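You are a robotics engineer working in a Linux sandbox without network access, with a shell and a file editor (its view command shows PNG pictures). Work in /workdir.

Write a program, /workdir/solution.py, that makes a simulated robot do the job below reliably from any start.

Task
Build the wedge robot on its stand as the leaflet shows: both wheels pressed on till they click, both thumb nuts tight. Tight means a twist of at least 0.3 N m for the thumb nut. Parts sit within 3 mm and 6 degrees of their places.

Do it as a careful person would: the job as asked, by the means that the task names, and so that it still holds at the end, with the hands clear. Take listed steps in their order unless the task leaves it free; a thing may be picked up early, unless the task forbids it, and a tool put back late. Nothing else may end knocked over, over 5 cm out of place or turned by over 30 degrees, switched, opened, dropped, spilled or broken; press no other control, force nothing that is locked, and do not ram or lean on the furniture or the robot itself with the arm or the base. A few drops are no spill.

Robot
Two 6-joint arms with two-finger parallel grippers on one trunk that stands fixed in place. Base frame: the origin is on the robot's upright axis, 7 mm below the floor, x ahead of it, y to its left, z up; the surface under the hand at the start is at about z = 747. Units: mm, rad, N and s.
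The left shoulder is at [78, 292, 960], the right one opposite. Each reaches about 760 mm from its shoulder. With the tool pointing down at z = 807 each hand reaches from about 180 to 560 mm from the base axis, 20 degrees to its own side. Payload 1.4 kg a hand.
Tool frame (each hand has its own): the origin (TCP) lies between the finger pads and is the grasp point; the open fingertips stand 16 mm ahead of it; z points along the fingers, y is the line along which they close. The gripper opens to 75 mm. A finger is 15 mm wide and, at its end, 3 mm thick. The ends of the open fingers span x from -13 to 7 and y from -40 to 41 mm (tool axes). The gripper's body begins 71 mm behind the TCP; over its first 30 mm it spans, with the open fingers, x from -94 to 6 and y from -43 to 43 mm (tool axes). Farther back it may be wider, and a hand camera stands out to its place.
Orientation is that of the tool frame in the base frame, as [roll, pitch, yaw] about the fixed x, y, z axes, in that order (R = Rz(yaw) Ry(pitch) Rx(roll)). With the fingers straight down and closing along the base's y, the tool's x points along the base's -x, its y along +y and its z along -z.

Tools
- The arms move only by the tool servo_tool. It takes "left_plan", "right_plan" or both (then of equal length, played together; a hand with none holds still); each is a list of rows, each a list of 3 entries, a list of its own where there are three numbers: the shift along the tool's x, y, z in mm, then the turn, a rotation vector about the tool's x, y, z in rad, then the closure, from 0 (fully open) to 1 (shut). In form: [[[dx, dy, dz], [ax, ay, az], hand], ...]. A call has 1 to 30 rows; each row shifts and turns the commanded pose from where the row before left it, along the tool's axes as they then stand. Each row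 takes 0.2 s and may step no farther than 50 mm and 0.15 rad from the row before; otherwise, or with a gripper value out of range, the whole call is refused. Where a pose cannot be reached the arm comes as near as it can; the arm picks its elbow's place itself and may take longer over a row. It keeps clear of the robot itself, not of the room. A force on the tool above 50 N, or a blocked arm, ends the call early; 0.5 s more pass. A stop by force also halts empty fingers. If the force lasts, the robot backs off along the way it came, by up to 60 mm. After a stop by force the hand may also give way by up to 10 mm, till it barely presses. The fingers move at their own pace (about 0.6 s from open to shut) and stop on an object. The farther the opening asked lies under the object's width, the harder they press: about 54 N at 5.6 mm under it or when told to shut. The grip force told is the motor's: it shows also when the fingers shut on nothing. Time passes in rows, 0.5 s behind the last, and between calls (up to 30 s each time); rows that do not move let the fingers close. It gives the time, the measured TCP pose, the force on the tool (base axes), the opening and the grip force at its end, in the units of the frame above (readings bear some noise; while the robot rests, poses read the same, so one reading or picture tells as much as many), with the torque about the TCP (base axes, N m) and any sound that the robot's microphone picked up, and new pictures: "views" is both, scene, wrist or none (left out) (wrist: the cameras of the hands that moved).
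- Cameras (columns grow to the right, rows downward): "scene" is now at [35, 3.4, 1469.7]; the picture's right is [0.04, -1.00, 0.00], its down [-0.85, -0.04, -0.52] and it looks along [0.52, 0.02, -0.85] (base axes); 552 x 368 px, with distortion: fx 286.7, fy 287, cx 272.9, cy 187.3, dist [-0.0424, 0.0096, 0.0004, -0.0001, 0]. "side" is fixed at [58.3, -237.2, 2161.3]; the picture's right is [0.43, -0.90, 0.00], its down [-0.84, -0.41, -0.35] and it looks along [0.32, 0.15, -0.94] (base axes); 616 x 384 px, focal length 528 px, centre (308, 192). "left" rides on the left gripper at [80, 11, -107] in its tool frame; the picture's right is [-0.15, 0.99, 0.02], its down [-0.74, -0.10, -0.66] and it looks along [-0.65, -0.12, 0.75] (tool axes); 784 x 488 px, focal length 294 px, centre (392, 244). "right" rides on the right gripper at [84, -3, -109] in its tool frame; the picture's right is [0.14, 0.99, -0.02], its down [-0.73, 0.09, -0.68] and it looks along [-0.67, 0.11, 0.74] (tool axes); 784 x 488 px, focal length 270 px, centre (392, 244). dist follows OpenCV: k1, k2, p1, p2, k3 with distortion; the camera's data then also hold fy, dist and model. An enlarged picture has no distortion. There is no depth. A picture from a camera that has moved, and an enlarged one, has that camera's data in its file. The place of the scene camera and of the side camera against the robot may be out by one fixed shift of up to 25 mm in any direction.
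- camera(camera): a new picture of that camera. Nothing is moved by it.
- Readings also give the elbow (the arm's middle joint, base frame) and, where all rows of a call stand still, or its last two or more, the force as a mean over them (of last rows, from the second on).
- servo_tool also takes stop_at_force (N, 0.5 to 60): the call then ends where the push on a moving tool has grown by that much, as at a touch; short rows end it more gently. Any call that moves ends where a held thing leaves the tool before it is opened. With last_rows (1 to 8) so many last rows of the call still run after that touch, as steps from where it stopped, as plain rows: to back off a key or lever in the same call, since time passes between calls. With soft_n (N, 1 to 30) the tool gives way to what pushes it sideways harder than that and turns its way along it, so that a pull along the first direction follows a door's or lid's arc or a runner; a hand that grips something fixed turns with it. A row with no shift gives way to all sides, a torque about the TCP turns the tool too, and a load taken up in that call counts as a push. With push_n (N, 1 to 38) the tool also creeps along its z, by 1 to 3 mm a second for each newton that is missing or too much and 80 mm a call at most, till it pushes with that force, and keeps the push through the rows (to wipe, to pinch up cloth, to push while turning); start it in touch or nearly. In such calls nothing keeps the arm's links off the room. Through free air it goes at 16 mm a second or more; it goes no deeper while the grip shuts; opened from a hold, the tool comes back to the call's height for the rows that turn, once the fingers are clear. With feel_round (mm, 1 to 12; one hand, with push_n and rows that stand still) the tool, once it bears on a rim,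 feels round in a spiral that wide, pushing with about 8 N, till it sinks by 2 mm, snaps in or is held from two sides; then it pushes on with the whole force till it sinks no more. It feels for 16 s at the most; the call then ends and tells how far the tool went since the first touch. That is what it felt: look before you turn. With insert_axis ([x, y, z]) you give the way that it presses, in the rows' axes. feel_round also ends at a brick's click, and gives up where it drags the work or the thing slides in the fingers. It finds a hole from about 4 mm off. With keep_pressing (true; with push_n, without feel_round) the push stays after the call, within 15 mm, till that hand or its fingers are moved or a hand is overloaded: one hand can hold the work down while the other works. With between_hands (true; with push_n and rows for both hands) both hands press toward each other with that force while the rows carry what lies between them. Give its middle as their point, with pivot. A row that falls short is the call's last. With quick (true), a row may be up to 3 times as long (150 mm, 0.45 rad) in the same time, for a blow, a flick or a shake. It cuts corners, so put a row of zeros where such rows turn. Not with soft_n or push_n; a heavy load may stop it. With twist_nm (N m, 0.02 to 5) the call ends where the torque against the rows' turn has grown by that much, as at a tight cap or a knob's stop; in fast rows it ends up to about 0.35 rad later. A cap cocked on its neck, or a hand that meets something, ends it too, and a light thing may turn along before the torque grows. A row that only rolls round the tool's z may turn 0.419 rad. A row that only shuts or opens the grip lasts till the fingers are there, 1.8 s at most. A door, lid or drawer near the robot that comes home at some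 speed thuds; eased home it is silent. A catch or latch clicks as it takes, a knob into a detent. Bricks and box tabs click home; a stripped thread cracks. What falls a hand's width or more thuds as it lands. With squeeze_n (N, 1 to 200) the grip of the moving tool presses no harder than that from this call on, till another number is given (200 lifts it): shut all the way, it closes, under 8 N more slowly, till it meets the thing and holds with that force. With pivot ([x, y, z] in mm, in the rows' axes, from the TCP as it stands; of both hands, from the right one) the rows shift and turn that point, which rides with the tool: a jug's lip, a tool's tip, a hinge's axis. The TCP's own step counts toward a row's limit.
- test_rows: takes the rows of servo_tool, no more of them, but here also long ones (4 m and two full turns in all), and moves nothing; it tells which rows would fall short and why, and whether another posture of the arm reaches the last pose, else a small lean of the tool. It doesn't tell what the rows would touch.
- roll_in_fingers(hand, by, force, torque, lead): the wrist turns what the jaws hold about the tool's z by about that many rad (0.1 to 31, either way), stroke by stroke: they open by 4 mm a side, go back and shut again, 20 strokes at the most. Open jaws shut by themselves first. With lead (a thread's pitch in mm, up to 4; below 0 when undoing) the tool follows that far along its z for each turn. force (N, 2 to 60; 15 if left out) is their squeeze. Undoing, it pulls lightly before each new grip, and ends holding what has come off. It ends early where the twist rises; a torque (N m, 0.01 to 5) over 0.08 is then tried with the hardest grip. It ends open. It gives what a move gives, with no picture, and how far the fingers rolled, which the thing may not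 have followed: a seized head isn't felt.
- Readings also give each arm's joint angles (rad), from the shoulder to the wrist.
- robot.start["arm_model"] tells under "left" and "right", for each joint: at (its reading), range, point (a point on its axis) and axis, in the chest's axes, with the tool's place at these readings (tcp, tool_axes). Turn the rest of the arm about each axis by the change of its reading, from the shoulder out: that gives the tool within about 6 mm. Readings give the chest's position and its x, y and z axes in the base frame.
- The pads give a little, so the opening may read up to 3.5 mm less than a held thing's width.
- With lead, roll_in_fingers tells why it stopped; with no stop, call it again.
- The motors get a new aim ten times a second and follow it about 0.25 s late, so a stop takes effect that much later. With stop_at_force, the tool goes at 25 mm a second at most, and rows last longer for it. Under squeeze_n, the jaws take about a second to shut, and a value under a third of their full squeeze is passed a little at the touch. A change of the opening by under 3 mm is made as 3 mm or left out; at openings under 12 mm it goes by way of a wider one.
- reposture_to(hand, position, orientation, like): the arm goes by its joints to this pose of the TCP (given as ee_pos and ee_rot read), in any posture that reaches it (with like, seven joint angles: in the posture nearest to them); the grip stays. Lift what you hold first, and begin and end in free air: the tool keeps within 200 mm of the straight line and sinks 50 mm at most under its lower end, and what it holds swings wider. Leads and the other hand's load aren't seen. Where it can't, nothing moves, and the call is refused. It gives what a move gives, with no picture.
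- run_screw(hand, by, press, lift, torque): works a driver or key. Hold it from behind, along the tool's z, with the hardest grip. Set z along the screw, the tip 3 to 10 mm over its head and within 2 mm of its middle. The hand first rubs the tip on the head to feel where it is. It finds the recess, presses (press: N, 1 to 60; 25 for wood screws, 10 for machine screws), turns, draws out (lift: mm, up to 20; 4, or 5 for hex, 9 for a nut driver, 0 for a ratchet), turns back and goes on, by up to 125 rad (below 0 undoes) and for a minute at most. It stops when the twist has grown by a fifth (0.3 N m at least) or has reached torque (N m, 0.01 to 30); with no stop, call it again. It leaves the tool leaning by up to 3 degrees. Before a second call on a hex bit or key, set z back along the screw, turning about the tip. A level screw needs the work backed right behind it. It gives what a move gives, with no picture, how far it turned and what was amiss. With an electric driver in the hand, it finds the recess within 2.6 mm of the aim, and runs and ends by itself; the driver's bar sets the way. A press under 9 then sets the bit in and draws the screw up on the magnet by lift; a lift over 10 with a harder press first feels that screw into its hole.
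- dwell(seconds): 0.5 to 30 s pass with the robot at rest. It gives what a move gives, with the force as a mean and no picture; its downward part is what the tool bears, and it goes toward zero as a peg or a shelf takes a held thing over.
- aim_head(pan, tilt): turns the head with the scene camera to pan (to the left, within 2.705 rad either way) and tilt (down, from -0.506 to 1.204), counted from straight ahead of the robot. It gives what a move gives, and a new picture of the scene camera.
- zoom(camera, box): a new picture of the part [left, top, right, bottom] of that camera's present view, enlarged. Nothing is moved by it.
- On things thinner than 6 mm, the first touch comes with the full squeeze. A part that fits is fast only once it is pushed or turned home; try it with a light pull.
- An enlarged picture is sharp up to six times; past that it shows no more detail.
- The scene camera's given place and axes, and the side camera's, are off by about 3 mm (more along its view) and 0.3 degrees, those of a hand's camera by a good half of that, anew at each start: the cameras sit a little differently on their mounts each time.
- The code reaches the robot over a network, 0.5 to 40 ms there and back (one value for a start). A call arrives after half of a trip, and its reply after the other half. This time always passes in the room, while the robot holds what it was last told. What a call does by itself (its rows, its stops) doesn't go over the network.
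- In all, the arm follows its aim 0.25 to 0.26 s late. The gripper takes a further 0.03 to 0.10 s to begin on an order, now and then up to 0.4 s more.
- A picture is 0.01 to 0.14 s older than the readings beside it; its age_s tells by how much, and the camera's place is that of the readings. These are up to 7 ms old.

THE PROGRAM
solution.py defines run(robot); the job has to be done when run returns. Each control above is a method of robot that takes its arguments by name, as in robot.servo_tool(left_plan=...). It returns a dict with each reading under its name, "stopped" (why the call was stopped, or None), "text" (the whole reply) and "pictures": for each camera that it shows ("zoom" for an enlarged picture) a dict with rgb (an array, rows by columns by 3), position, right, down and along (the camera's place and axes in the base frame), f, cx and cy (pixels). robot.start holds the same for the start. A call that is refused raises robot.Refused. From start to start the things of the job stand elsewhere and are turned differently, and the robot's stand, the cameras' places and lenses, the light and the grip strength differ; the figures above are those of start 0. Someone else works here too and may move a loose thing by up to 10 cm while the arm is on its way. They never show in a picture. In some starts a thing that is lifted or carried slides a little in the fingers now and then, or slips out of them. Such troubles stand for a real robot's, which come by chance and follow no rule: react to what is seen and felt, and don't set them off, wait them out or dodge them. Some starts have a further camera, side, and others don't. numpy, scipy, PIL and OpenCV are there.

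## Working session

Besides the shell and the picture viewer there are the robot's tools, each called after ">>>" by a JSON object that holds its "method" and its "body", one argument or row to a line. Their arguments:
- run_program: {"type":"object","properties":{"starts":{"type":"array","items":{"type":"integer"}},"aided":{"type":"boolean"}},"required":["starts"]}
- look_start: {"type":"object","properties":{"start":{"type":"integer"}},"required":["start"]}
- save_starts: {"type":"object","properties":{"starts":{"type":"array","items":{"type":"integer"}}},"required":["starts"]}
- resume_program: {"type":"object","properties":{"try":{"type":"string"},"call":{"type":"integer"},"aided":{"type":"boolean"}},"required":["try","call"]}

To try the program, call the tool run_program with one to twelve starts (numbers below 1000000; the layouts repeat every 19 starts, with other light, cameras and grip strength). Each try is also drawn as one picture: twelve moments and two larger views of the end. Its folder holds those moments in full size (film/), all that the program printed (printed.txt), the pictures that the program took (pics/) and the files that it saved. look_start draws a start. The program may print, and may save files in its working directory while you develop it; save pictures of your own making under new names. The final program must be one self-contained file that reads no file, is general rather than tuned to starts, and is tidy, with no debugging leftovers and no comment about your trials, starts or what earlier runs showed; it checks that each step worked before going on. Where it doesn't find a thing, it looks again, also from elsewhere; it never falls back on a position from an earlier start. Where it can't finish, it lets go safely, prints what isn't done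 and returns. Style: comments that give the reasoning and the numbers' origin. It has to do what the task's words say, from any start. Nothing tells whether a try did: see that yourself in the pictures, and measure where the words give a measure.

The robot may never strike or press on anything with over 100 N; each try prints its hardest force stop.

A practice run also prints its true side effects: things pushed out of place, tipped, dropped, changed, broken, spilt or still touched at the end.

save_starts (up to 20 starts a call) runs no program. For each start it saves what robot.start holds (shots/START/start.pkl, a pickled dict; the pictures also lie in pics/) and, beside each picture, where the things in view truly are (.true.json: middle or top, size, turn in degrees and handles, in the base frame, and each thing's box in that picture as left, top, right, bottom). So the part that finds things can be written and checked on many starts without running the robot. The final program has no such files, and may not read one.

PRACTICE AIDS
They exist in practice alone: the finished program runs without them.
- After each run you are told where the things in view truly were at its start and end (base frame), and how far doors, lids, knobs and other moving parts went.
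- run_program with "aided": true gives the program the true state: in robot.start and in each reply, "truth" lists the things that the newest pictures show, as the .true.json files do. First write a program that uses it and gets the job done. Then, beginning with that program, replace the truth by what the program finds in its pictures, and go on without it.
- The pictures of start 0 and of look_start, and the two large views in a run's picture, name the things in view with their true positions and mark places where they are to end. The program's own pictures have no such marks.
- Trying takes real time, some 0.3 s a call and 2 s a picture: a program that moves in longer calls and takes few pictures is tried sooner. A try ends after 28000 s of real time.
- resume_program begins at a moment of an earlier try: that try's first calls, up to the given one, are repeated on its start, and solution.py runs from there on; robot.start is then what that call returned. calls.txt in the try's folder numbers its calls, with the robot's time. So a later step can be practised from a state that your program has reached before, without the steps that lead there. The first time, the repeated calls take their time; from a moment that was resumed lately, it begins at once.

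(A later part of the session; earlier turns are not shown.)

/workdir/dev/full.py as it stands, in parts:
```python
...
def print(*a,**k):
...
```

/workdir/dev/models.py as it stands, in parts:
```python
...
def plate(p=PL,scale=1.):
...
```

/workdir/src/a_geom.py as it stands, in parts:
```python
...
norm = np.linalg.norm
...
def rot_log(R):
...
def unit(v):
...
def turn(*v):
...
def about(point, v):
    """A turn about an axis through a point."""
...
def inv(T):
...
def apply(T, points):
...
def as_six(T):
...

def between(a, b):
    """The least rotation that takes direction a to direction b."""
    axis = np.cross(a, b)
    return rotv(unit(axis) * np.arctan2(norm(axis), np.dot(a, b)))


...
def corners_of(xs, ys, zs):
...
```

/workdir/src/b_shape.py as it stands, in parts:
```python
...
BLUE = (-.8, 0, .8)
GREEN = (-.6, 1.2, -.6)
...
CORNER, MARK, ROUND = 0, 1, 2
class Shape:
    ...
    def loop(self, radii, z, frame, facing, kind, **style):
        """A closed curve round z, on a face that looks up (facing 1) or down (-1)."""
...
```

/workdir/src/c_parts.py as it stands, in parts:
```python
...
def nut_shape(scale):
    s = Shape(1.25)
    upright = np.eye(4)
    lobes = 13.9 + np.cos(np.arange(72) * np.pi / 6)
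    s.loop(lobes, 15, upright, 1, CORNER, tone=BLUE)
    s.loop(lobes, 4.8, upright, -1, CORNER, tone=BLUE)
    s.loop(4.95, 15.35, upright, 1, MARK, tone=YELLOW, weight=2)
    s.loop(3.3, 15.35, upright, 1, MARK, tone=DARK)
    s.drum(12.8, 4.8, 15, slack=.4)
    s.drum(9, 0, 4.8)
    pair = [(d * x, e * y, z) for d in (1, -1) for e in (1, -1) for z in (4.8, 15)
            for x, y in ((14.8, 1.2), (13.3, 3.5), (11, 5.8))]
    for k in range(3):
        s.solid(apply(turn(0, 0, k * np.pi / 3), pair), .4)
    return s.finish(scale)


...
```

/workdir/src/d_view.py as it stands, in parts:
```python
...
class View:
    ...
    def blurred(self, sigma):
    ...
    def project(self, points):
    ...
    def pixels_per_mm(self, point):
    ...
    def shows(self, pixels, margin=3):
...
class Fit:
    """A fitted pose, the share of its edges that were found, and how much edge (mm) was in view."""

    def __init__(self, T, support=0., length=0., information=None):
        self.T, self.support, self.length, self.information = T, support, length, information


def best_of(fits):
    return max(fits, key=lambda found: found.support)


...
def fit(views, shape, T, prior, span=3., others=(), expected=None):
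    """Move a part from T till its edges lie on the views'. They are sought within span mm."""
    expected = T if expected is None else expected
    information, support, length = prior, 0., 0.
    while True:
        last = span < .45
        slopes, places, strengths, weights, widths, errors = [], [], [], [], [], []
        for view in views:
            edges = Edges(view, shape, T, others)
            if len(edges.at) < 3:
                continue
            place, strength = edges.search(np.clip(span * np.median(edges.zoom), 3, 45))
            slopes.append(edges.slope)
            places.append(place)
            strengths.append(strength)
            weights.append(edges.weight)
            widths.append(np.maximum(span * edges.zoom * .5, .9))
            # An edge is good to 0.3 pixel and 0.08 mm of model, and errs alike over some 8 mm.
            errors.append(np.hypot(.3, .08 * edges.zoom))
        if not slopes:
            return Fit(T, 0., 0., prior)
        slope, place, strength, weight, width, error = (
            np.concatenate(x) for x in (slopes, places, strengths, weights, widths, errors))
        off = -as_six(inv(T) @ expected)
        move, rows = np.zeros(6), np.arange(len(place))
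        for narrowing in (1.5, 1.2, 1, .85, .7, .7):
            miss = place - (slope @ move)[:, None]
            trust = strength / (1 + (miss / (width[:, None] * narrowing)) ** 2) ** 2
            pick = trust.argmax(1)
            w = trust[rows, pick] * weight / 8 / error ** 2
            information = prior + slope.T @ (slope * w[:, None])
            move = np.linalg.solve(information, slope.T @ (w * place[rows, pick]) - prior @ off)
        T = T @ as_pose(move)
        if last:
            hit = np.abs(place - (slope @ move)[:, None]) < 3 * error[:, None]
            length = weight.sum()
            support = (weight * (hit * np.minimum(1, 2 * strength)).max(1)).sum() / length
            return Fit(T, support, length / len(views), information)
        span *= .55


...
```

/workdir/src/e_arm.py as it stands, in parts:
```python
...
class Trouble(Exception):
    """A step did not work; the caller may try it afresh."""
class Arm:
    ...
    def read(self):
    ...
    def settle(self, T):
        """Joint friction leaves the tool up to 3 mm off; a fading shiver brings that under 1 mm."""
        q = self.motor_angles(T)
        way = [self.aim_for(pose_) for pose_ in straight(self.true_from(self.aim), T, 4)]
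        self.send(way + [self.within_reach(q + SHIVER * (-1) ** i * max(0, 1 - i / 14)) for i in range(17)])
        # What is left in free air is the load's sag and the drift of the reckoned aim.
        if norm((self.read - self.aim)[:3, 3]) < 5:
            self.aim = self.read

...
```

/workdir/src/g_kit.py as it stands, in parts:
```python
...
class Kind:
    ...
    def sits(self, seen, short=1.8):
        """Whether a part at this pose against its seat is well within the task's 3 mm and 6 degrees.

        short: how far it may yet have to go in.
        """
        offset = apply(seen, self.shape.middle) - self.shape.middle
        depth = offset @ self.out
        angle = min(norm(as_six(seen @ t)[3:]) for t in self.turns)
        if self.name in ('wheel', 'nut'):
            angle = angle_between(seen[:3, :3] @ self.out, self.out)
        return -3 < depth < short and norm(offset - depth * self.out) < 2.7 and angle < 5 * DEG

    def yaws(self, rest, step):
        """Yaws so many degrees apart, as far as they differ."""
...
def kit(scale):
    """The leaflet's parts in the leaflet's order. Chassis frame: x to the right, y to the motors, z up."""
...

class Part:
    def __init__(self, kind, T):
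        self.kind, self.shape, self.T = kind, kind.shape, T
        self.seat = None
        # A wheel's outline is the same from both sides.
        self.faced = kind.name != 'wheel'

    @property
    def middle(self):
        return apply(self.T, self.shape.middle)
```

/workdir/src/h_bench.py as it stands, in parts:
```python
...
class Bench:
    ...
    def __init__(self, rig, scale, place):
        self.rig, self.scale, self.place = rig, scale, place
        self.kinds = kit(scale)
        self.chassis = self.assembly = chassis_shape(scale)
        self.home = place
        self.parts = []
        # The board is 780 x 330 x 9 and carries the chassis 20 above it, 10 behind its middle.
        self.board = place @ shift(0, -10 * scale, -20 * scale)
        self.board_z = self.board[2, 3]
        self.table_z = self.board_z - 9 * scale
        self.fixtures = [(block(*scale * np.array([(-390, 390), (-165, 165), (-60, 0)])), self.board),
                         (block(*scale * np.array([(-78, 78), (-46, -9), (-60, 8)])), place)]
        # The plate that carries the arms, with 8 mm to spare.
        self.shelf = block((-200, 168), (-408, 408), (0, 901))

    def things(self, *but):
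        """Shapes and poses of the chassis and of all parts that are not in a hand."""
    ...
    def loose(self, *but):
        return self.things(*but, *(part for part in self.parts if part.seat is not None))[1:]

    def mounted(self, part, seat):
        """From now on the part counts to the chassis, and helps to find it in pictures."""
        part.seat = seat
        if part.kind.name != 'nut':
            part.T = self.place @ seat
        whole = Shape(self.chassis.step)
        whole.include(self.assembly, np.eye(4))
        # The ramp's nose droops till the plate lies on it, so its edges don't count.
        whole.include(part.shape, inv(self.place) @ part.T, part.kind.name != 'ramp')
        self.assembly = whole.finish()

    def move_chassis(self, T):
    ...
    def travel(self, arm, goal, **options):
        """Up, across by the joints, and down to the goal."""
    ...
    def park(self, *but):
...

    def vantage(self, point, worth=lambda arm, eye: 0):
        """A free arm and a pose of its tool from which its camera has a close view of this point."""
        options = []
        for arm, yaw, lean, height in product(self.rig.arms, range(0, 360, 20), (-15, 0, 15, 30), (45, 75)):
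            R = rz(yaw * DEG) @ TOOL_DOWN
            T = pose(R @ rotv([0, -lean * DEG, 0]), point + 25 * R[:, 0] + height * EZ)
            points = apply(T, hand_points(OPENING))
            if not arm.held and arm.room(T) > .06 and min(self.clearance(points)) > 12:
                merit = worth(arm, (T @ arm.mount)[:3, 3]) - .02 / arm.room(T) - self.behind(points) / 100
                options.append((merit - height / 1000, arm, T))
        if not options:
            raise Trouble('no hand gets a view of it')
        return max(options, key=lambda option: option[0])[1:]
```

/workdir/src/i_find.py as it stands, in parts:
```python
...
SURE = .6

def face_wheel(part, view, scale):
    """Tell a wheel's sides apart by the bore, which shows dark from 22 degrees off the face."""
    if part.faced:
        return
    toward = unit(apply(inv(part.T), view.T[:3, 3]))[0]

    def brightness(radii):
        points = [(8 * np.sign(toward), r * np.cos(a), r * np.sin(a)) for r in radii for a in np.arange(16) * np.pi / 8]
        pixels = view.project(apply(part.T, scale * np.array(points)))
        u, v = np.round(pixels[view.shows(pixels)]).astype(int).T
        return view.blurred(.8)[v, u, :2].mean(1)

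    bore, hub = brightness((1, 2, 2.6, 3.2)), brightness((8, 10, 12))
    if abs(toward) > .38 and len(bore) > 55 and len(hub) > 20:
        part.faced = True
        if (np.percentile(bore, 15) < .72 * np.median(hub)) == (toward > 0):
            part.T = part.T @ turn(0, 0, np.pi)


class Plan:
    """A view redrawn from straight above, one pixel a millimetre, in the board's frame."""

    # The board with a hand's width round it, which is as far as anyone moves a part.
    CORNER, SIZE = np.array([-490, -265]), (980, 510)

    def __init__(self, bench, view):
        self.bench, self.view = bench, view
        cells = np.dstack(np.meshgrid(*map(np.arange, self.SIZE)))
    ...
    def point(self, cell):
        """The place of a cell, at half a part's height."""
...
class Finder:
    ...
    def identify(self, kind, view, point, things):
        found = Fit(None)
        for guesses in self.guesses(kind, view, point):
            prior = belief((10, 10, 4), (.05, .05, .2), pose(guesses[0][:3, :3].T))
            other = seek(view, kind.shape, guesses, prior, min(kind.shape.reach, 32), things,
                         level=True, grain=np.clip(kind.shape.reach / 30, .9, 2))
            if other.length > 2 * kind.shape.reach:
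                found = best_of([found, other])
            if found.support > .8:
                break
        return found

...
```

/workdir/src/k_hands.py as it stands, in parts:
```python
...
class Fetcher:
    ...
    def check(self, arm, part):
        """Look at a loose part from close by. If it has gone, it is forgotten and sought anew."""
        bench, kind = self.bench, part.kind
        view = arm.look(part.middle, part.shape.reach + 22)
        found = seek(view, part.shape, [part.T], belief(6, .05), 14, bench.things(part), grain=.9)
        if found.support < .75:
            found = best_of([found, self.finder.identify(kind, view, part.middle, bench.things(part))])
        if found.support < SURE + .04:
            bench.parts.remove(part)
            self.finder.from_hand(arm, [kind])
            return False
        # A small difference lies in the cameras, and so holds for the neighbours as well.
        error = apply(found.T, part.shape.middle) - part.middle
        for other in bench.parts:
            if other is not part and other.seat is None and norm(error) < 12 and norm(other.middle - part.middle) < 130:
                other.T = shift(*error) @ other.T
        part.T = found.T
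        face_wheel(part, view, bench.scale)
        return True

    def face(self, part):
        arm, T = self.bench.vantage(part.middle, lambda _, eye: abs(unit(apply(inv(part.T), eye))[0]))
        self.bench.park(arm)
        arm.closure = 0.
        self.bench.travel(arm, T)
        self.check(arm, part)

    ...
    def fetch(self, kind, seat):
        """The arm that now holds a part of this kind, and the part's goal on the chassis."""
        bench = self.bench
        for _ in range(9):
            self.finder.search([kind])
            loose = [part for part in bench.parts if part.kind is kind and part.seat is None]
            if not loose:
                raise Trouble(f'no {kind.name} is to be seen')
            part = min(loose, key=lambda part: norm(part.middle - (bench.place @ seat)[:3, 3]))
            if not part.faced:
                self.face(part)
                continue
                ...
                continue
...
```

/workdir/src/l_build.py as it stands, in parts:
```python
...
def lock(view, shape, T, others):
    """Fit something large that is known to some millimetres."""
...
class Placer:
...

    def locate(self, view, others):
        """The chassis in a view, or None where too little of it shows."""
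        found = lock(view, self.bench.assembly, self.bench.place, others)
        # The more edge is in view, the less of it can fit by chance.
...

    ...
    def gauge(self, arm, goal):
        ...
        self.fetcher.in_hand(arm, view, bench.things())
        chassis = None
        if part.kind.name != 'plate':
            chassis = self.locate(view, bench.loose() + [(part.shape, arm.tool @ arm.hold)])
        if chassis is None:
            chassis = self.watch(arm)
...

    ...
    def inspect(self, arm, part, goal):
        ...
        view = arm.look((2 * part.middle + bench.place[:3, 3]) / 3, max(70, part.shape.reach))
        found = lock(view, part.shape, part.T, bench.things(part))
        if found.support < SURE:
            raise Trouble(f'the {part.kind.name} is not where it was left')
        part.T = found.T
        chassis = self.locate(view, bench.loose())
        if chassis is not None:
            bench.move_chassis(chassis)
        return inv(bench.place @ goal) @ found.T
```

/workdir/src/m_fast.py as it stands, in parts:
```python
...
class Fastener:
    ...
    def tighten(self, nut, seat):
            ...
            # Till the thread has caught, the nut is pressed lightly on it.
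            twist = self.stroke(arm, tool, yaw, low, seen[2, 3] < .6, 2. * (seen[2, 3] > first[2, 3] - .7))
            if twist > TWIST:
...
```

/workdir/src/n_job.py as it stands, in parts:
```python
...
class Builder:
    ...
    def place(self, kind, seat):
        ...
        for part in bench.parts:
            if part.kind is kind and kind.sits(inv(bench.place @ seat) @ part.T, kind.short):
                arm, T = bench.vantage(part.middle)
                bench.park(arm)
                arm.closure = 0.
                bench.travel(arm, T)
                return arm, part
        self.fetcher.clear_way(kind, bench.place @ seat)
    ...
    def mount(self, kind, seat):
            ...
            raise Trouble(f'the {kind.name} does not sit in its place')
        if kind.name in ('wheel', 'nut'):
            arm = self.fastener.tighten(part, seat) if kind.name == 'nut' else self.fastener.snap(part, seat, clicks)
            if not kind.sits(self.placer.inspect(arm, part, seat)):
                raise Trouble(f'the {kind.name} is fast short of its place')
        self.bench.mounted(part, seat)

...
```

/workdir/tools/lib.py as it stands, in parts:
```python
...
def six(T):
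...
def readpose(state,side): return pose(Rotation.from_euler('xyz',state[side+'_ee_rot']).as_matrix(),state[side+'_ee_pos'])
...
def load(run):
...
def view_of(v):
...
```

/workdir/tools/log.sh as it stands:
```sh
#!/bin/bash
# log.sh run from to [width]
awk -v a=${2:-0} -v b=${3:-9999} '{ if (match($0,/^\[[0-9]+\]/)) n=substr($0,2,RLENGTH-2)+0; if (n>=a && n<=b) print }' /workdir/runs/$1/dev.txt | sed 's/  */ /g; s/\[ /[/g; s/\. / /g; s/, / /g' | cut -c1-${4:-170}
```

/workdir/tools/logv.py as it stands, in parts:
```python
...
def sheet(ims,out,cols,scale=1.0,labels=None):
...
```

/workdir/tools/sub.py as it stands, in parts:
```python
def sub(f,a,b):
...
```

View /workdir/tmp/a.png

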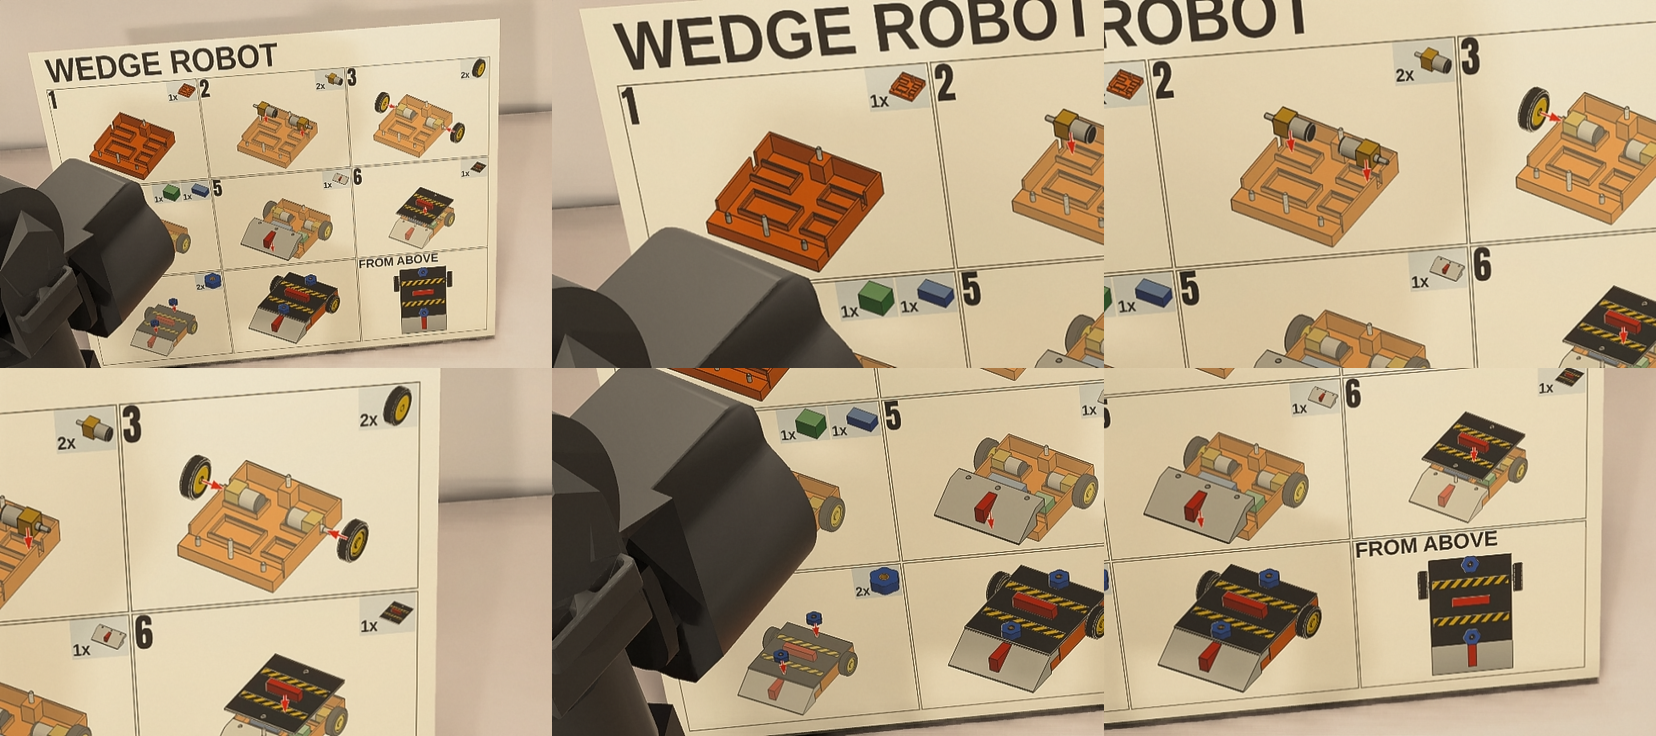

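```bash
cd /workdir && grep -n "mounted\|PRINT" runs/021_start37/dev.txt | cut -c1-120 | head -40; tools/log.sh 021_start37 330 380 200
```

```text
38:[83] mounted motor t=244
47:[103] mounted motor t=316
59:[139] mounted wheel t=429
76:[185] mounted wheel t=565
85:[204] mounted receiver t=620
98:[238] mounted battery t=746
111:[271] mounted ramp t=813
120:[297] mounted plate t=885
133:[330] PRINT the nut does not find its seat
147:[375] PRINT the nut is not where it was left
151:[384] PRINT the fingers missed the nut
163:[422] PRINT the nut does not sit in its place
195:[491] PRINT the left arm was stopped: stopped in row 30 (left hand): the held thing left the tool; the commanded pos
210:[591] PRINT the nut does not find its seat
227:[696] PRINT the nut does not find its seat
229:[709] PRINT Not done: nut, nut.
[330] PRINT the nut does not find its seat
[338] set_down 
[338] next_move nut@[297 -128 769.] right cost 2.6 w 25 open 47 lean 0 last True to [331 -8 807.]
[342] check True nut@[305 -133 764.] faced True nut 0.99/196
[348] take True width 23.4
[350] gauge [-0.4 2.8 31.7 0.8 -1 -0.3] nut 0.81/142 chas 0.82/819 F[2 2 0.] nut[336 -5 846] y87 t0 chassis[394 -12 797] y-93 t0
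[352] gauge [-1.2 0.4 17.4 -0.4 0.1 -0.2] nut 0.93/142 chas 0.84/746 F[0 0 -0.] nut[334 -7 832] y87 t1 chassis[394 -12 797] y-93 t0
[355] gauge [0.4 0.8 9.4 0.1 -0.1 0.1] nut 0.93/141 chas 0.84/731 F[-0 -0 2.] nut[336 -7 824] y87 t0 chassis[394 -12 797] y-93 t0
[358] gauge [0.1 -0.8 14.1 0.1 -0.2 0 ] nut 0.92/142 chas 0.83/743 F[0 -0 0.] nut[335 -8 829] y87 t0 chassis[394 -12 797] y-93 t0
[361] gauge [1 -0.5 4.1 0.2 -0.8 1 ] nut 0.98/141 chas 0.85/717 F[1 -1 2.] nut[336 -8 819] y87 t0 chassis[394 -12 797] y-94 t0
[365] inspect [0.9 0.4 4.5 0.6 -0.3 61 ] nut 0.95/195 chas 0.85/872 nut[336 -8 819] y87 t0 chassis[394 -12 797] y-94 t0
[365] stroke_range left 0.0 310 520
[368] inspect [0.5 0.6 3.8 0.8 -0.1 61.1] nut 0.96/194 chas 0.84/895 nut[336 -8 819] y87 t0 chassis[394 -12 797] y-94 t0
[371] stroke 170:4 w 23.4
[375] PRINT the nut is not where it was left
[380] inspect [-0.3 0.4 4.3 0.3 -1.1 61 ] nut 0.68/166 chas 0.81/994 nut[336 -9 818] y-83 t0 chassis[395 -13 797] y-93 t0
[380] stroke_range left 0.0 310 520
```

```bash
cd /workdir && tools/log.sh 021_start37 297 330 200; cat > tmp/t.py <<'E'
exec(open('tools/lib.py').read())
D=load('021_start37')
for i in range(303,320):
    e=D['log'][i]
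    if e['name']!='servo_tool': continue
    rd=readpose(e['state'],'left')
    print(i+1,len(e['args'].get('left_plan',[])),'aim',e['aim']['left'][:3,3],'read-aim',rd[:3,3]-e['aim']['left'][:3,3],six(inv(e['aim']['left'])@rd)[3:],np.round(e['state']['left_joint angles'],2),e['state']['left_force'])
E
python3 tmp/t.py
```

```text
[297] inspect [0.2 -0.6 0.8 0 0.2 179.8] plat 0.94/970 chas 0.70/162 plate[394 -11 813] y-93 t0 chassis[394 -12 797] y-93 t0
[297] mounted plate t=885
[297] next_move nut@[294 -120 766.] left cost 2.8 w 25 open 47 lean 10 last True to [330 -8 807.]
[301] check True nut@[293 -122 765.] faced True nut 0.99/190
[304] take True width 23.4
[306] gauge [4.4 -5.1 35 -0.2 -1.5 0.2] nut 0.95/148 chas 0.80/991 F[-1 -1 1.] nut[336 -14 849] y147 t1 chassis[394 -12 797] y-93 t0
[308] gauge [4 -0.5 19.9 -0.6 -0.8 0.1] nut 0.96/148 chas 0.77/827 F[-0 1 -0.] nut[339 -10 834] y147 t1 chassis[394 -12 797] y-93 t0
[311] gauge [4.2 -1.2 10 0.2 -0.6 0.4] nut 0.96/148 chas 0.79/806 F[2 0 2.] nut[338 -11 824] y147 t0 chassis[394 -12 797] y-93 t0
[314] gauge [3.1 -2.6 19.1 -0.1 -0.7 -0.1] nut 0.95/148 chas 0.77/823 F[1 -1 0.] nut[337 -12 833] y147 t0 chassis[394 -12 797] y-93 t0
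[317] gauge [2.7 -2.5 9.9 -0.1 -0.6 0.1] nut 0.98/148 chas 0.80/760 F[-0 0 3.] nut[336 -11 824] y147 t0 chassis[394 -12 797] y-93 t0
[320] gauge [3.9 -1.7 19.7 -0.4 -0.6 -0.2] nut 0.96/148 chas 0.77/836 F[-0 1 -0.] nut[338 -11 834] y147 t0 chassis[394 -12 797] y-93 t0
[323] gauge [3.6 -1.8 10 0.1 -0.7 0.5] nut 0.98/148 chas 0.77/798 F[-0 -1 2.] nut[337 -11 824] y147 t0 chassis[394 -12 797] y-93 t0
[326] gauge [4.4 -1.8 19.9 -0.3 -0.5 -0.1] nut 0.96/148 chas 0.77/847 F[-0 0 -0.] nut[338 -12 834] y147 t0 chassis[394 -12 797] y-93 t0
[329] gauge [3.5 -2.6 10 -0 -0.5 0.3] nut 0.98/148 chas 0.80/804 F[0 0 4.] nut[337 -12 824] y147 t0 chassis[394 -12 797] y-93 t0
[330] PRINT the nut does not find its seat
304 5 aim [ 292.62 -130.85  802.29] read-aim [ 1.78 -2.25  1.61] [-0.1  -0.14  0.02] [ 1.09  0.97  0.    1.08  0.9   1.46 -0.6 ] [1.2, -2.9, -1.4]
305 22 aim [333.16 -17.98 865.23] read-aim [ 1.24 -4.02  6.27] [ 0.25 -0.86  0.31] [0.85 0.58 0.   1.49 0.84 1.6  0.23] [-0.6, -0.9, 0.6]
307 21 aim [334.03 -16.03 851.52] read-aim [ 2.17 -3.07  4.98] [ 0.07 -0.63  0.01] [0.84 0.61 0.   1.5  0.81 1.59 0.22] [-0.5, 1.6, 0.4]
309 30 aim [332.36 -19.46 842.16] read-aim [ 2.54 -3.24  7.24] [ 0.5  -1.13 -0.06] [0.85 0.63 0.   1.51 0.79 1.6  0.23] [-0.9, 0.7, -0.7]
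310 30 aim [331.84 -15.75 837.91] read-aim [ 3.16 -5.25  8.39] [ 0.29 -1.25 -0.07] [0.85 0.63 0.   1.52 0.78 1.6  0.23] [1.6, 0.1, 1.6]
312 4 aim [332.48 -17.71 851.49] read-aim [ 1.12 -1.79  0.61] [-0.   -0.33 -0.27] [0.85 0.62 0.   1.51 0.8  1.6  0.23] [-1.0, 0.5, -0.2]
313 18 aim [332.48 -17.71 851.49] read-aim [ 1.62 -2.99  4.31] [ 0.06 -0.61  0.02] [0.85 0.62 0.   1.5  0.81 1.6  0.22] [1.8, -1.5, 0.0]
315 30 aim [331.76 -20.64 840.96] read-aim [ 3.04 -2.56  6.94] [ 0.15 -1.18 -0.22] [0.85 0.63 0.   1.51 0.79 1.6  0.23] [-0.6, 0.9, -0.3]
316 30 aim [330.88 -14.77 835.41] read-aim [ 2.82 -5.83 10.59] [ 0.54 -1.54 -0.12] [0.85 0.63 0.   1.52 0.78 1.59 0.22] [-0.1, 0.3, 3.0]
318 4 aim [333.04 -17.12 851.25] read-aim [ 0.86 -2.18  0.55] [-0.02 -0.27 -0.16] [0.85 0.62 0.   1.51 0.81 1.59 0.22] [0.0, 1.4, -0.8]
319 18 aim [333.04 -17.12 851.25] read-aim [ 2.36 -3.18  4.95] [ 0.01 -0.72 -0.03] [0.85 0.61 0.   1.5  0.81 1.59 0.22] [-0.1, 0.6, -0.1]
```

```bash
cd /workdir; cat tmp/find_test.py; cat tmp/face.py | head -30; for r in 021_start2 021_start4 021_start38; do grep -n "plat" runs/$r/dev.txt | grep "gauge\|inspect" | sed 's/  */ /g' | cut -c1-130 | head -7; done
```

```text
exec(open('/workdir/tools/lib.py').read())
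class Cam:
    arms=[]
    def __init__(s,views): s.views=views; s.n=0
    def look(s,point,radius):
        s.n+=1; V0=s.views[0]; eye=V0.T[:3,3]; ray=unit(point-eye); T=pose(between(V0.T[:3,2],ray)@V0.T[:3,:3],eye); f=min(184/radius,1.9)*norm(point-eye)
        V=View(dict(rgb=np.zeros((368,552,3),np.uint8),f=f,cx=276,cy=184),T); P=eye+500*V.ray(np.dstack(np.meshgrid(np.arange(552),np.arange(368))))
        for W in sorted(s.views,key=lambda W:-np.abs((W.project(point)-(276,184))/(276,184)).max()):
            cv2.remap(W.rgb,W.project(P).astype(np.float32),None,cv2.INTER_CUBIC,V.rgb,cv2.BORDER_TRANSPARENT)
        return V
_id=Finder.identify; REC=[]
def ident(s,kind,view,point,things):
    F=_id(s,kind,view,point,things); REC.append((kind,view,F)); return F
Finder.identify=ident; ims=[]; lab=[]
for r in sys.argv[1:]:
    D=load('016_start'+r); cam=Cam([view_of(v) for v in D['views'][2:8]]); b=Bench(cam,.96,D['place']); f=Finder(b); t=time.time(); REC.clear(); f.from_head(b.kinds)
    print(r,f'{time.time()-t:.0f}s',cam.n,'missing',[k.name for k in b.kinds if f.missing(k)],' '.join(f"{k.name[:3]}{'+' if any(p.T is F.T for p in b.parts) else '-'}{F.support*100:.0f}/{F.length/k.shape.reach:.1f}" for k,v,F in REC))
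    for k,v,F in REC:
        if k.name in('motor','wheel') and F.support<.8: ims.append(draw(v,[(k.shape,F.T)] if F.T is not None else [])[64:304,156:396]); lab.append(f'{r} {k.name} {F.support:.2f}')
sheet(ims,'tmp/a.png',8,.9,lab)
exec(open('/workdir/tools/lib.py').read())
ims=[];lab=[]
for run in ('008_start4','008_start18'):
    D=load(run); s=D['scale']; sh=wheel_shape(s)
    for v in D['views']:
        t=v['tag']
        if not isinstance(t,dict) or 'wheel' not in t['name']: continue
        V=view_of(v); F=seek(V,sh,[pose(rz((t['yaw']+90)*DEG),t['centre'])],belief(8,.05),22,grain=.9); T=F.T
        eye=apply(inv(T),V.T[:3,3]); d=np.sign(eye[0]); g=np.arange(-18,18,.25); Y,Z=np.meshgrid(g,-g)
        im=cv2.remap(V.rgb,V.project(apply(T,s*np.dstack([0*Y+8*d,Y,Z]))).astype(np.float32),None,cv2.INTER_LINEAR)
        r=np.hypot(Y,Z); L=cv2.GaussianBlur(im[...,:2].mean(2),(0,0),1); k=np.percentile(L[r<3.5],15)/np.median(L[(r>7)&(r<12)])
        ims.append(im); lab.append(f"{v['camera'][0]} {abs(unit(eye)[0]):.2f} {k:.2f}")
sheet(ims,'tmp/a.png',10,1,lab)
104:[265] gauge [-2.9 0.5 26.5 0. -1. -0.7] plat 0.80/716 chas 0.64/1211 F[ 0. 0. -1.] plate[416, -71, 832] y-82 t1 chassis[417, -
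105:[268] gauge [ 0.6 2.6 15.6 0.7 0. 0.5] plat 0.81/745 chas 0.66/813 F[ 0. 0. -1.] plate[414, -67, 821] y-81 t1 chassis[417, -70
106:[272] gauge [ 0.5 -0.5 14.2 -0.3 -0.2 -0.3] plat 0.79/735 chas 0.68/793 F[-0. 0. 0.] plate[417, -67, 820] y-82 t0 chassis[417,
107:[276] gauge [ 0.5 1.2 19.1 -0. -0.1 0.1] plat 0.79/737 chas 0.67/923 F[-0. -0. -1.] plate[415, -67, 824] y-81 t0 chassis[417, 
108:[280] gauge [-1.5 1.1 4.1 0.6 0.3 -0.2] plat 0.77/721 chas 0.76/678 F[ 1. 1. -1.] plate[415, -69, 810] y-81 t1 chassis[416, -7
109:[283] gauge [-2.1 -0.6 -1. -0.1 0.2 -0. ] plat 0.90/534 chas 0.74/579 F[-1. -0. 2.] plate[417, -69, 805] y-81 t0 chassis[416, 
110:[287] inspect [ 4.1 1. -0.5 -0.6 0.1 179.9] plat 0.90/963 chas 0.64/171 plate[417, -69, 805] y-81 t0 chassis[416, -70, 788] y-
123:[316] gauge [-5.5 2.8 26.2 0.3 0.3 -0.5] plat 0.86/795 chas 0.73/1135 F[ 1. 0. -1.] plate[475, -40, 839] y98 t1 chassis[477, -
124:[319] gauge [-1.6 1.7 14.2 0.2 0.2 -0.1] plat 0.85/811 chas 0.74/789 F[-0. -0. -1.] plate[476, -35, 827] y99 t0 chassis[477, -
125:[323] gauge [-0.5 1.1 0.9 0.2 0.6 -0.3] plat 0.83/786 chas 0.79/662 F[-1. -1. -1.] plate[476, -35, 813] y99 t1 chassis[477, -3
126:[326] gauge [-1. -0.5 -0.6 -0.1 0. 0. ] plat 0.85/733 chas 0.77/618 F[-4. -1. 1.] plate[478, -35, 812] y99 t0 chassis[477, -35
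127:[330] inspect [ -0.5 0.8 -0.2 -1.2 0. -179.9] plat 0.94/912 chas 0.71/326 plate[478, -35, 812] y99 t0 chassis[477, -35, 796] y
```

```bash
cd /workdir && cat > tmp/ed.py <<'E'
exec(open('tools/sub.py').read())
sub('e_arm.py',"if norm((self.read - self.aim)[:3, 3]) < 5:","if norm((self.read - self.aim)[:3, 3]) < 15:")
sub('d_view.py',"""        self.T, self.support, self.length, self.information = T, support, length, information
""","""        self.T, self.support, self.length = T, support, length
        # The less edge is in view, the more of it can fit by chance.
        self.merit = support - 15 / max(length, 15)
""")
sub('d_view.py',"def __init__(self, T, support=0., length=0., information=None):","def __init__(self, T, support=0., length=0.):")
sub('d_view.py',"return max(fits, key=lambda found: found.support)","return max(fits, key=lambda found: found.merit)")
sub('d_view.py',"    information, support, length = prior, 0., 0.\n","")
sub('d_view.py',"return Fit(T, 0., 0., prior)","return Fit(T)")
sub('d_view.py',"return Fit(T, support, length / len(views), information)","return Fit(T, support, length / len(views))")
sub('c_parts.py',"    s.loop(4.95, 15.35,","    s.loop(9, 0, upright, -1, CORNER, weight=.5)\n    s.loop(4.95, 15.35,")
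# parts
sub('g_kit.py','''        """Whether a part at this pose against its seat is well within the task's 3 mm and 6 degrees.

        short: how far it may yet have to go in.
        """''','''        """Whether a part at this pose against its seat is in it; short: how far it may yet have to go.

        Once a part is in, rails or studs hold it within 1 mm, so a few more sideways are the camera's error.
        """''')
sub('g_kit.py',"return -3 < depth < short and norm(offset - depth * self.out) < 2.7","return -3.5 < depth < short and norm(offset - depth * self.out) < 4.5")
sub('g_kit.py','''class Part:
    def __init__(self, kind, T):
        self.kind, self.shape, self.T = kind, kind.shape, T
        self.seat = None
        # A wheel's outline is the same from both sides.
        self.faced = kind.name != 'wheel'
''','''class Part:
    """seat: where it was seen to sit; done: it is also fast there; faced: its sides have been told apart."""

    def __init__(self, kind, T):
        self.kind, self.shape, self.T = kind, kind.shape, T
        self.seat, self.done, self.faced = None, False, False
''')
sub('h_bench.py',"        self.home = place\n","")
sub('h_bench.py',"*(part for part in self.parts if part.seat is not None))[1:]","*(part for part in self.parts if part.done))[1:]")
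sub('h_bench.py','''    def mounted(self, part, seat):''','''    def mounted(self, part):''')
sub('h_bench.py','''        part.seat = seat
        if part.kind.name != 'nut':
            part.T = self.place @ seat''','''        part.done = True
        if part.kind.name != 'nut':
            part.T = self.place @ part.seat''')
s=open('src/i_find.py').read()
a,b=s.index('def face_wheel'),s.index('class Plan')
s=s[:a]+'''def face(part, view, scale):
    """Wheels and boxes have the same outline both ways up; the bore and the label tell which way they lie."""
    name, eye = part.kind.name, apply(inv(part.T), view.T[:3, 3])
    toward = unit(eye - part.shape.middle) @ part.kind.out

    def colours(points):
        pixels = view.project(apply(part.T, part.shape.middle + np.array(points)))
        u, v = np.round(pixels[view.shows(pixels)]).astype(int).T
        return view.blurred(.8)[v, u]

    if name == 'wheel':
        mark, around = (colours([scale * np.array((8 * np.sign(toward), r * np.cos(a), r * np.sin(a)))
                                 for r in radii for a in np.arange(16) * np.pi / 8])[:, :2].mean(1)
                        for radii in ((1, 2, 2.6, 3.2), (8, 10, 12)))
        # The bore shows at under 0.6 of the hub's brightness, the cap on the other side at over 0.85.
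        share, limit = 15, .72
    elif name in ('receiver', 'battery'):
        half = np.ptp(part.shape.corners, axis=0) / 2 * (1, 1, np.sign(toward))
        mark, around = (unit(colours(half * corners_of(np.linspace(-.75, .75, 16), ys, [1])))
                        @ (GREEN if name == 'receiver' else BLUE) for ys in ((-.4, -.15, .15, .4), (-.78, .78)))
        # The label is white and black; the case round it has a strong colour.
        share, limit = 40, .45
    else:
        part.faced = True
        return
    # A flatter look than 22 degrees shows neither.
    if abs(toward) > .38 and len(mark) > 55 and len(around) > 20:
        part.faced = True
        if (np.percentile(mark, share) < limit * np.median(around)) == ((toward > 0) == (name == 'wheel')):
            part.T = part.T @ about(part.shape.middle, np.pi * np.roll(part.kind.out, -1))


'''+s[b:]
s=s.replace('face_wheel(','face(')
open('src/i_find.py','w').write(s)
sub('i_find.py','''            if other.length > 2 * kind.shape.reach:
                found = best_of([found, other])
''','''            if other.length > 2 * kind.shape.reach and other.merit > found.merit + .05:
                found = other
''')
sub('k_hands.py','''        """Look at a loose part from close by. If it has gone, it is forgotten and sought anew."""''',
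'''        """Look at a loose part from close by: does it lie as was thought? If it has gone, it is sought anew."""''')
sub('k_hands.py','''        if found.support < .75:
            found = best_of([found, self.finder.identify(kind, view, part.middle, bench.things(part))])
        if found.support < SURE + .04:
''','''        if found.support < .75:
            other = self.finder.identify(kind, view, part.middle, bench.things(part))
            if other.merit > found.merit + .1:
                found, part.faced = other, False
        if found.merit < SURE - .05:
''')
sub('k_hands.py','''        part.T = found.T
        face_wheel(part, view, bench.scale)
        return True
''','''        before, part.T = part.T, found.T
        if not part.faced or kind.name != 'wheel':
            face(part, view, bench.scale)
        part.T = min((part.T @ t for t in kind.turns), key=lambda T: angle_of(inv(before) @ T))
        return part.faced and angle_of(inv(before) @ part.T) < .35
''')
sub('k_hands.py',"    def face(self, part):","    def look_at_face(self, part):")
sub('k_hands.py',"self.face(part)","self.look_at_face(part)")
sub('k_hands.py',"abs(unit(apply(inv(part.T), eye))[0]))","abs(unit(apply(inv(part.T), eye)) @ part.kind.out))")
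sub('a_geom.py',"def between(a, b):",'''def angle_of(T):
    return norm(rot_log(T[:3, :3]))


def between(a, b):''')
sub('g_kit.py',"angle = min(norm(as_six(seen @ t)[3:]) for t in self.turns)","angle = min(angle_of(seen @ t) for t in self.turns)")
# inspect
sub('l_build.py','''        found = lock(view, part.shape, part.T, bench.things(part))
        if found.support < SURE:
            raise Trouble(f'the {part.kind.name} is not where it was left')
        part.T = found.T
        chassis = self.locate(view, bench.loose())
        if chassis is not None:
            bench.move_chassis(chassis)
        return inv(bench.place @ goal) @ found.T''','''        yaws = part.kind.yaws(np.eye(4), 15) if part.kind.name == 'nut' else [0]
        found = best_of(lock(view, part.shape, part.T @ turn(0, 0, yaw), bench.things(part)) for yaw in yaws)
        if found.support < SURE:
            raise Trouble(f'the {part.kind.name} is not where it was left')
        chassis = self.locate(view, bench.loose(part) + [(part.shape, found.T)] * (not part.done), part)
        if chassis is not None:
            bench.move_chassis(chassis)
        part.T = found.T
        return inv(bench.place @ goal) @ found.T''')
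sub('l_build.py','''    def locate(self, view, others):
        """The chassis in a view, or None where too little of it shows."""
''','''    def locate(self, view, others, over=None):
        """The chassis in a view, or None where too little of it shows, as from over the loose plate."""
        if over and over.kind.name == 'plate' and not over.done:
            return None
''')
sub('l_build.py','''        chassis = None
        if part.kind.name != 'plate':
            chassis = self.locate(view, bench.loose() + [(part.shape, arm.tool @ arm.hold)])
''','''        chassis = self.locate(view, bench.loose() + [(part.shape, arm.tool @ arm.hold)], part)
''')
sub('n_job.py','''            if part.kind is kind and kind.sits(inv(bench.place @ seat) @ part.T, kind.short):''',
'''            if part.seat is seat or part.kind is kind and kind.sits(inv(bench.place @ seat) @ part.T, kind.short):''')
sub('n_job.py','''        if kind.name in ('wheel', 'nut'):
            arm =''','''        part.seat = seat
        if kind.name in ('wheel', 'nut'):
            arm =''')
sub('n_job.py',"self.bench.mounted(part, seat)","self.bench.mounted(part)")
sub('m_fast.py',"seen[2, 3] < .6,","seen[2, 3] < .3,")
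E
python3 tmp/ed.py && grep -n "information" src/*.py && cat > tmp/t.py <<'E'
exec(open('tools/lib.py').read())
ims=[];lab=[]
for run in sorted(glob.glob('runs/01[789]*')+glob.glob('runs/02*')):
    try: D=load(run)
    except Exception as e: continue
    s=D['scale']; K={k.name:k for k in kit(s)}
    for v in D['views']:
        for name in('receiver','battery'):
            f=[x for x in v['fits'] if x[0]==name and x[2]>.65 and x[3]>80]
            if not f: continue
            if v['camera']!='scene' and v['width'][v['camera']]<35: continue
            x=max(f,key=lambda x:x[2]); V=view_of(v); p=Part(K[name],V.T@x[1]); T0=p.T
            eye=apply(inv(p.T),V.T[:3,3]); toward=unit(eye-p.shape.middle)[2]
            half=np.ptp(p.shape.corners,axis=0)/2*(1,1,np.sign(toward))
            def col(P):
                px=V.project(apply(p.T,p.shape.middle+P)); u,w=np.round(px[V.shows(px)]).astype(int).T; return V.blurred(.8)[w,u]
            m,a=(unit(col(half*corners_of(np.linspace(-.75,.75,16),ys,[1])))@(GREEN if name=='receiver' else BLUE) for ys in((-.4,-.15,.15,.4),(-.78,.78)))
            c=V.project(p.middle); r=V.pixels_per_mm(p.middle)*40
            ims.append(cv2.resize(cv2.getRectSubPix(V.rgb,(int(2*r),int(2*r)),tuple(map(float,c))),(120,120))); lab.append(f'{toward:.1f} {np.percentile(m,40):.2f} {np.median(a):.2f}')
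print(len(ims)); sheet(ims[:96],'tmp/a.png',12,1,lab)
E
python3 tmp/t.py
```

```text
src/d_view.py:167:            information = prior + slope.T @ (slope * w[:, None])
src/d_view.py:168:            move = np.linalg.solve(information, slope.T @ (w * place[rows, pick]) - prior @ off)
50
```

View /workdir/tmp/a.png

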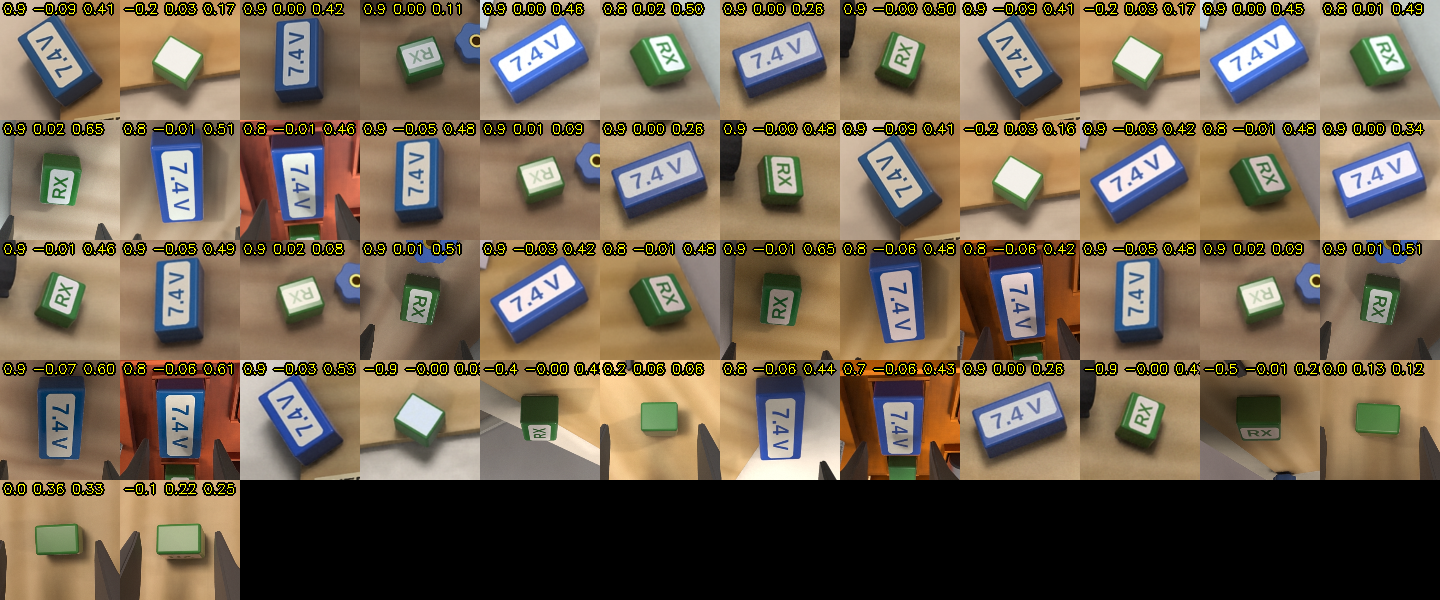

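```bash
cd /workdir && cat > tmp/ed.py <<'E'
exec(open('tools/sub.py').read())
sub('i_find.py','''    # A flatter look than 22 degrees shows neither.
    if abs(toward) > .38 and len(mark) > 55 and len(around) > 20:''','''    part.looks.append(unit(view.T[:3, 3] - part.middle))
    # A flatter look than 22 degrees shows neither, nor does glare that pales the case's colour.
    if abs(toward) > .38 and len(mark) > 55 and len(around) > 20 and np.median(around) > .2:''')
sub('g_kit.py','''        self.seat, self.done, self.faced = None, False, False
''','''        self.seat, self.done, self.faced = None, False, False
        self.looks = []
''')
sub('k_hands.py','''        arm, T = self.bench.vantage(part.middle, lambda _, eye: abs(unit(apply(inv(part.T), eye)) @ part.kind.out))
        self.bench.park(arm)
        arm.closure = 0.
        self.bench.travel(arm, T)
        self.check(arm, part)
''','''        def worth(eye):
            """As square to the face as can be, and from a new direction."""
            look = unit(eye - part.middle)
            return (abs(look @ part.T[:3, :3] @ part.kind.out)
                    + min([.4] + [norm(look - earlier) for earlier in part.looks]))

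        self.check(self.bench.visit(part.middle, worth), part)
''')
sub('h_bench.py','''    def vantage(self, point, worth=lambda arm, eye: 0):
        """A free arm and a pose of its tool from which its camera has a close view of this point."""''','''    def visit(self, point, worth=lambda eye: 0):
        """Bring a free hand to where its camera has a close view of this point; returns its arm."""''')
sub('h_bench.py',"worth(arm, (T @ arm.mount)","worth((T @ arm.mount)")
sub('h_bench.py','''        return max(options, key=lambda option: option[0])[1:]''','''        _, arm, T = max(options, key=lambda option: option[0])
        self.park(arm)
        arm.closure = 0.
        self.travel(arm, T)
        return arm''')
sub('n_job.py','''                arm, T = bench.vantage(part.middle)
                bench.park(arm)
                arm.closure = 0.
                bench.travel(arm, T)
                return arm, part''','''                return bench.visit(part.middle), part''')
E
python3 tmp/ed.py && tools/build.sh dev/trace.py dev/full.py && echo ok
```

```text
ok
```

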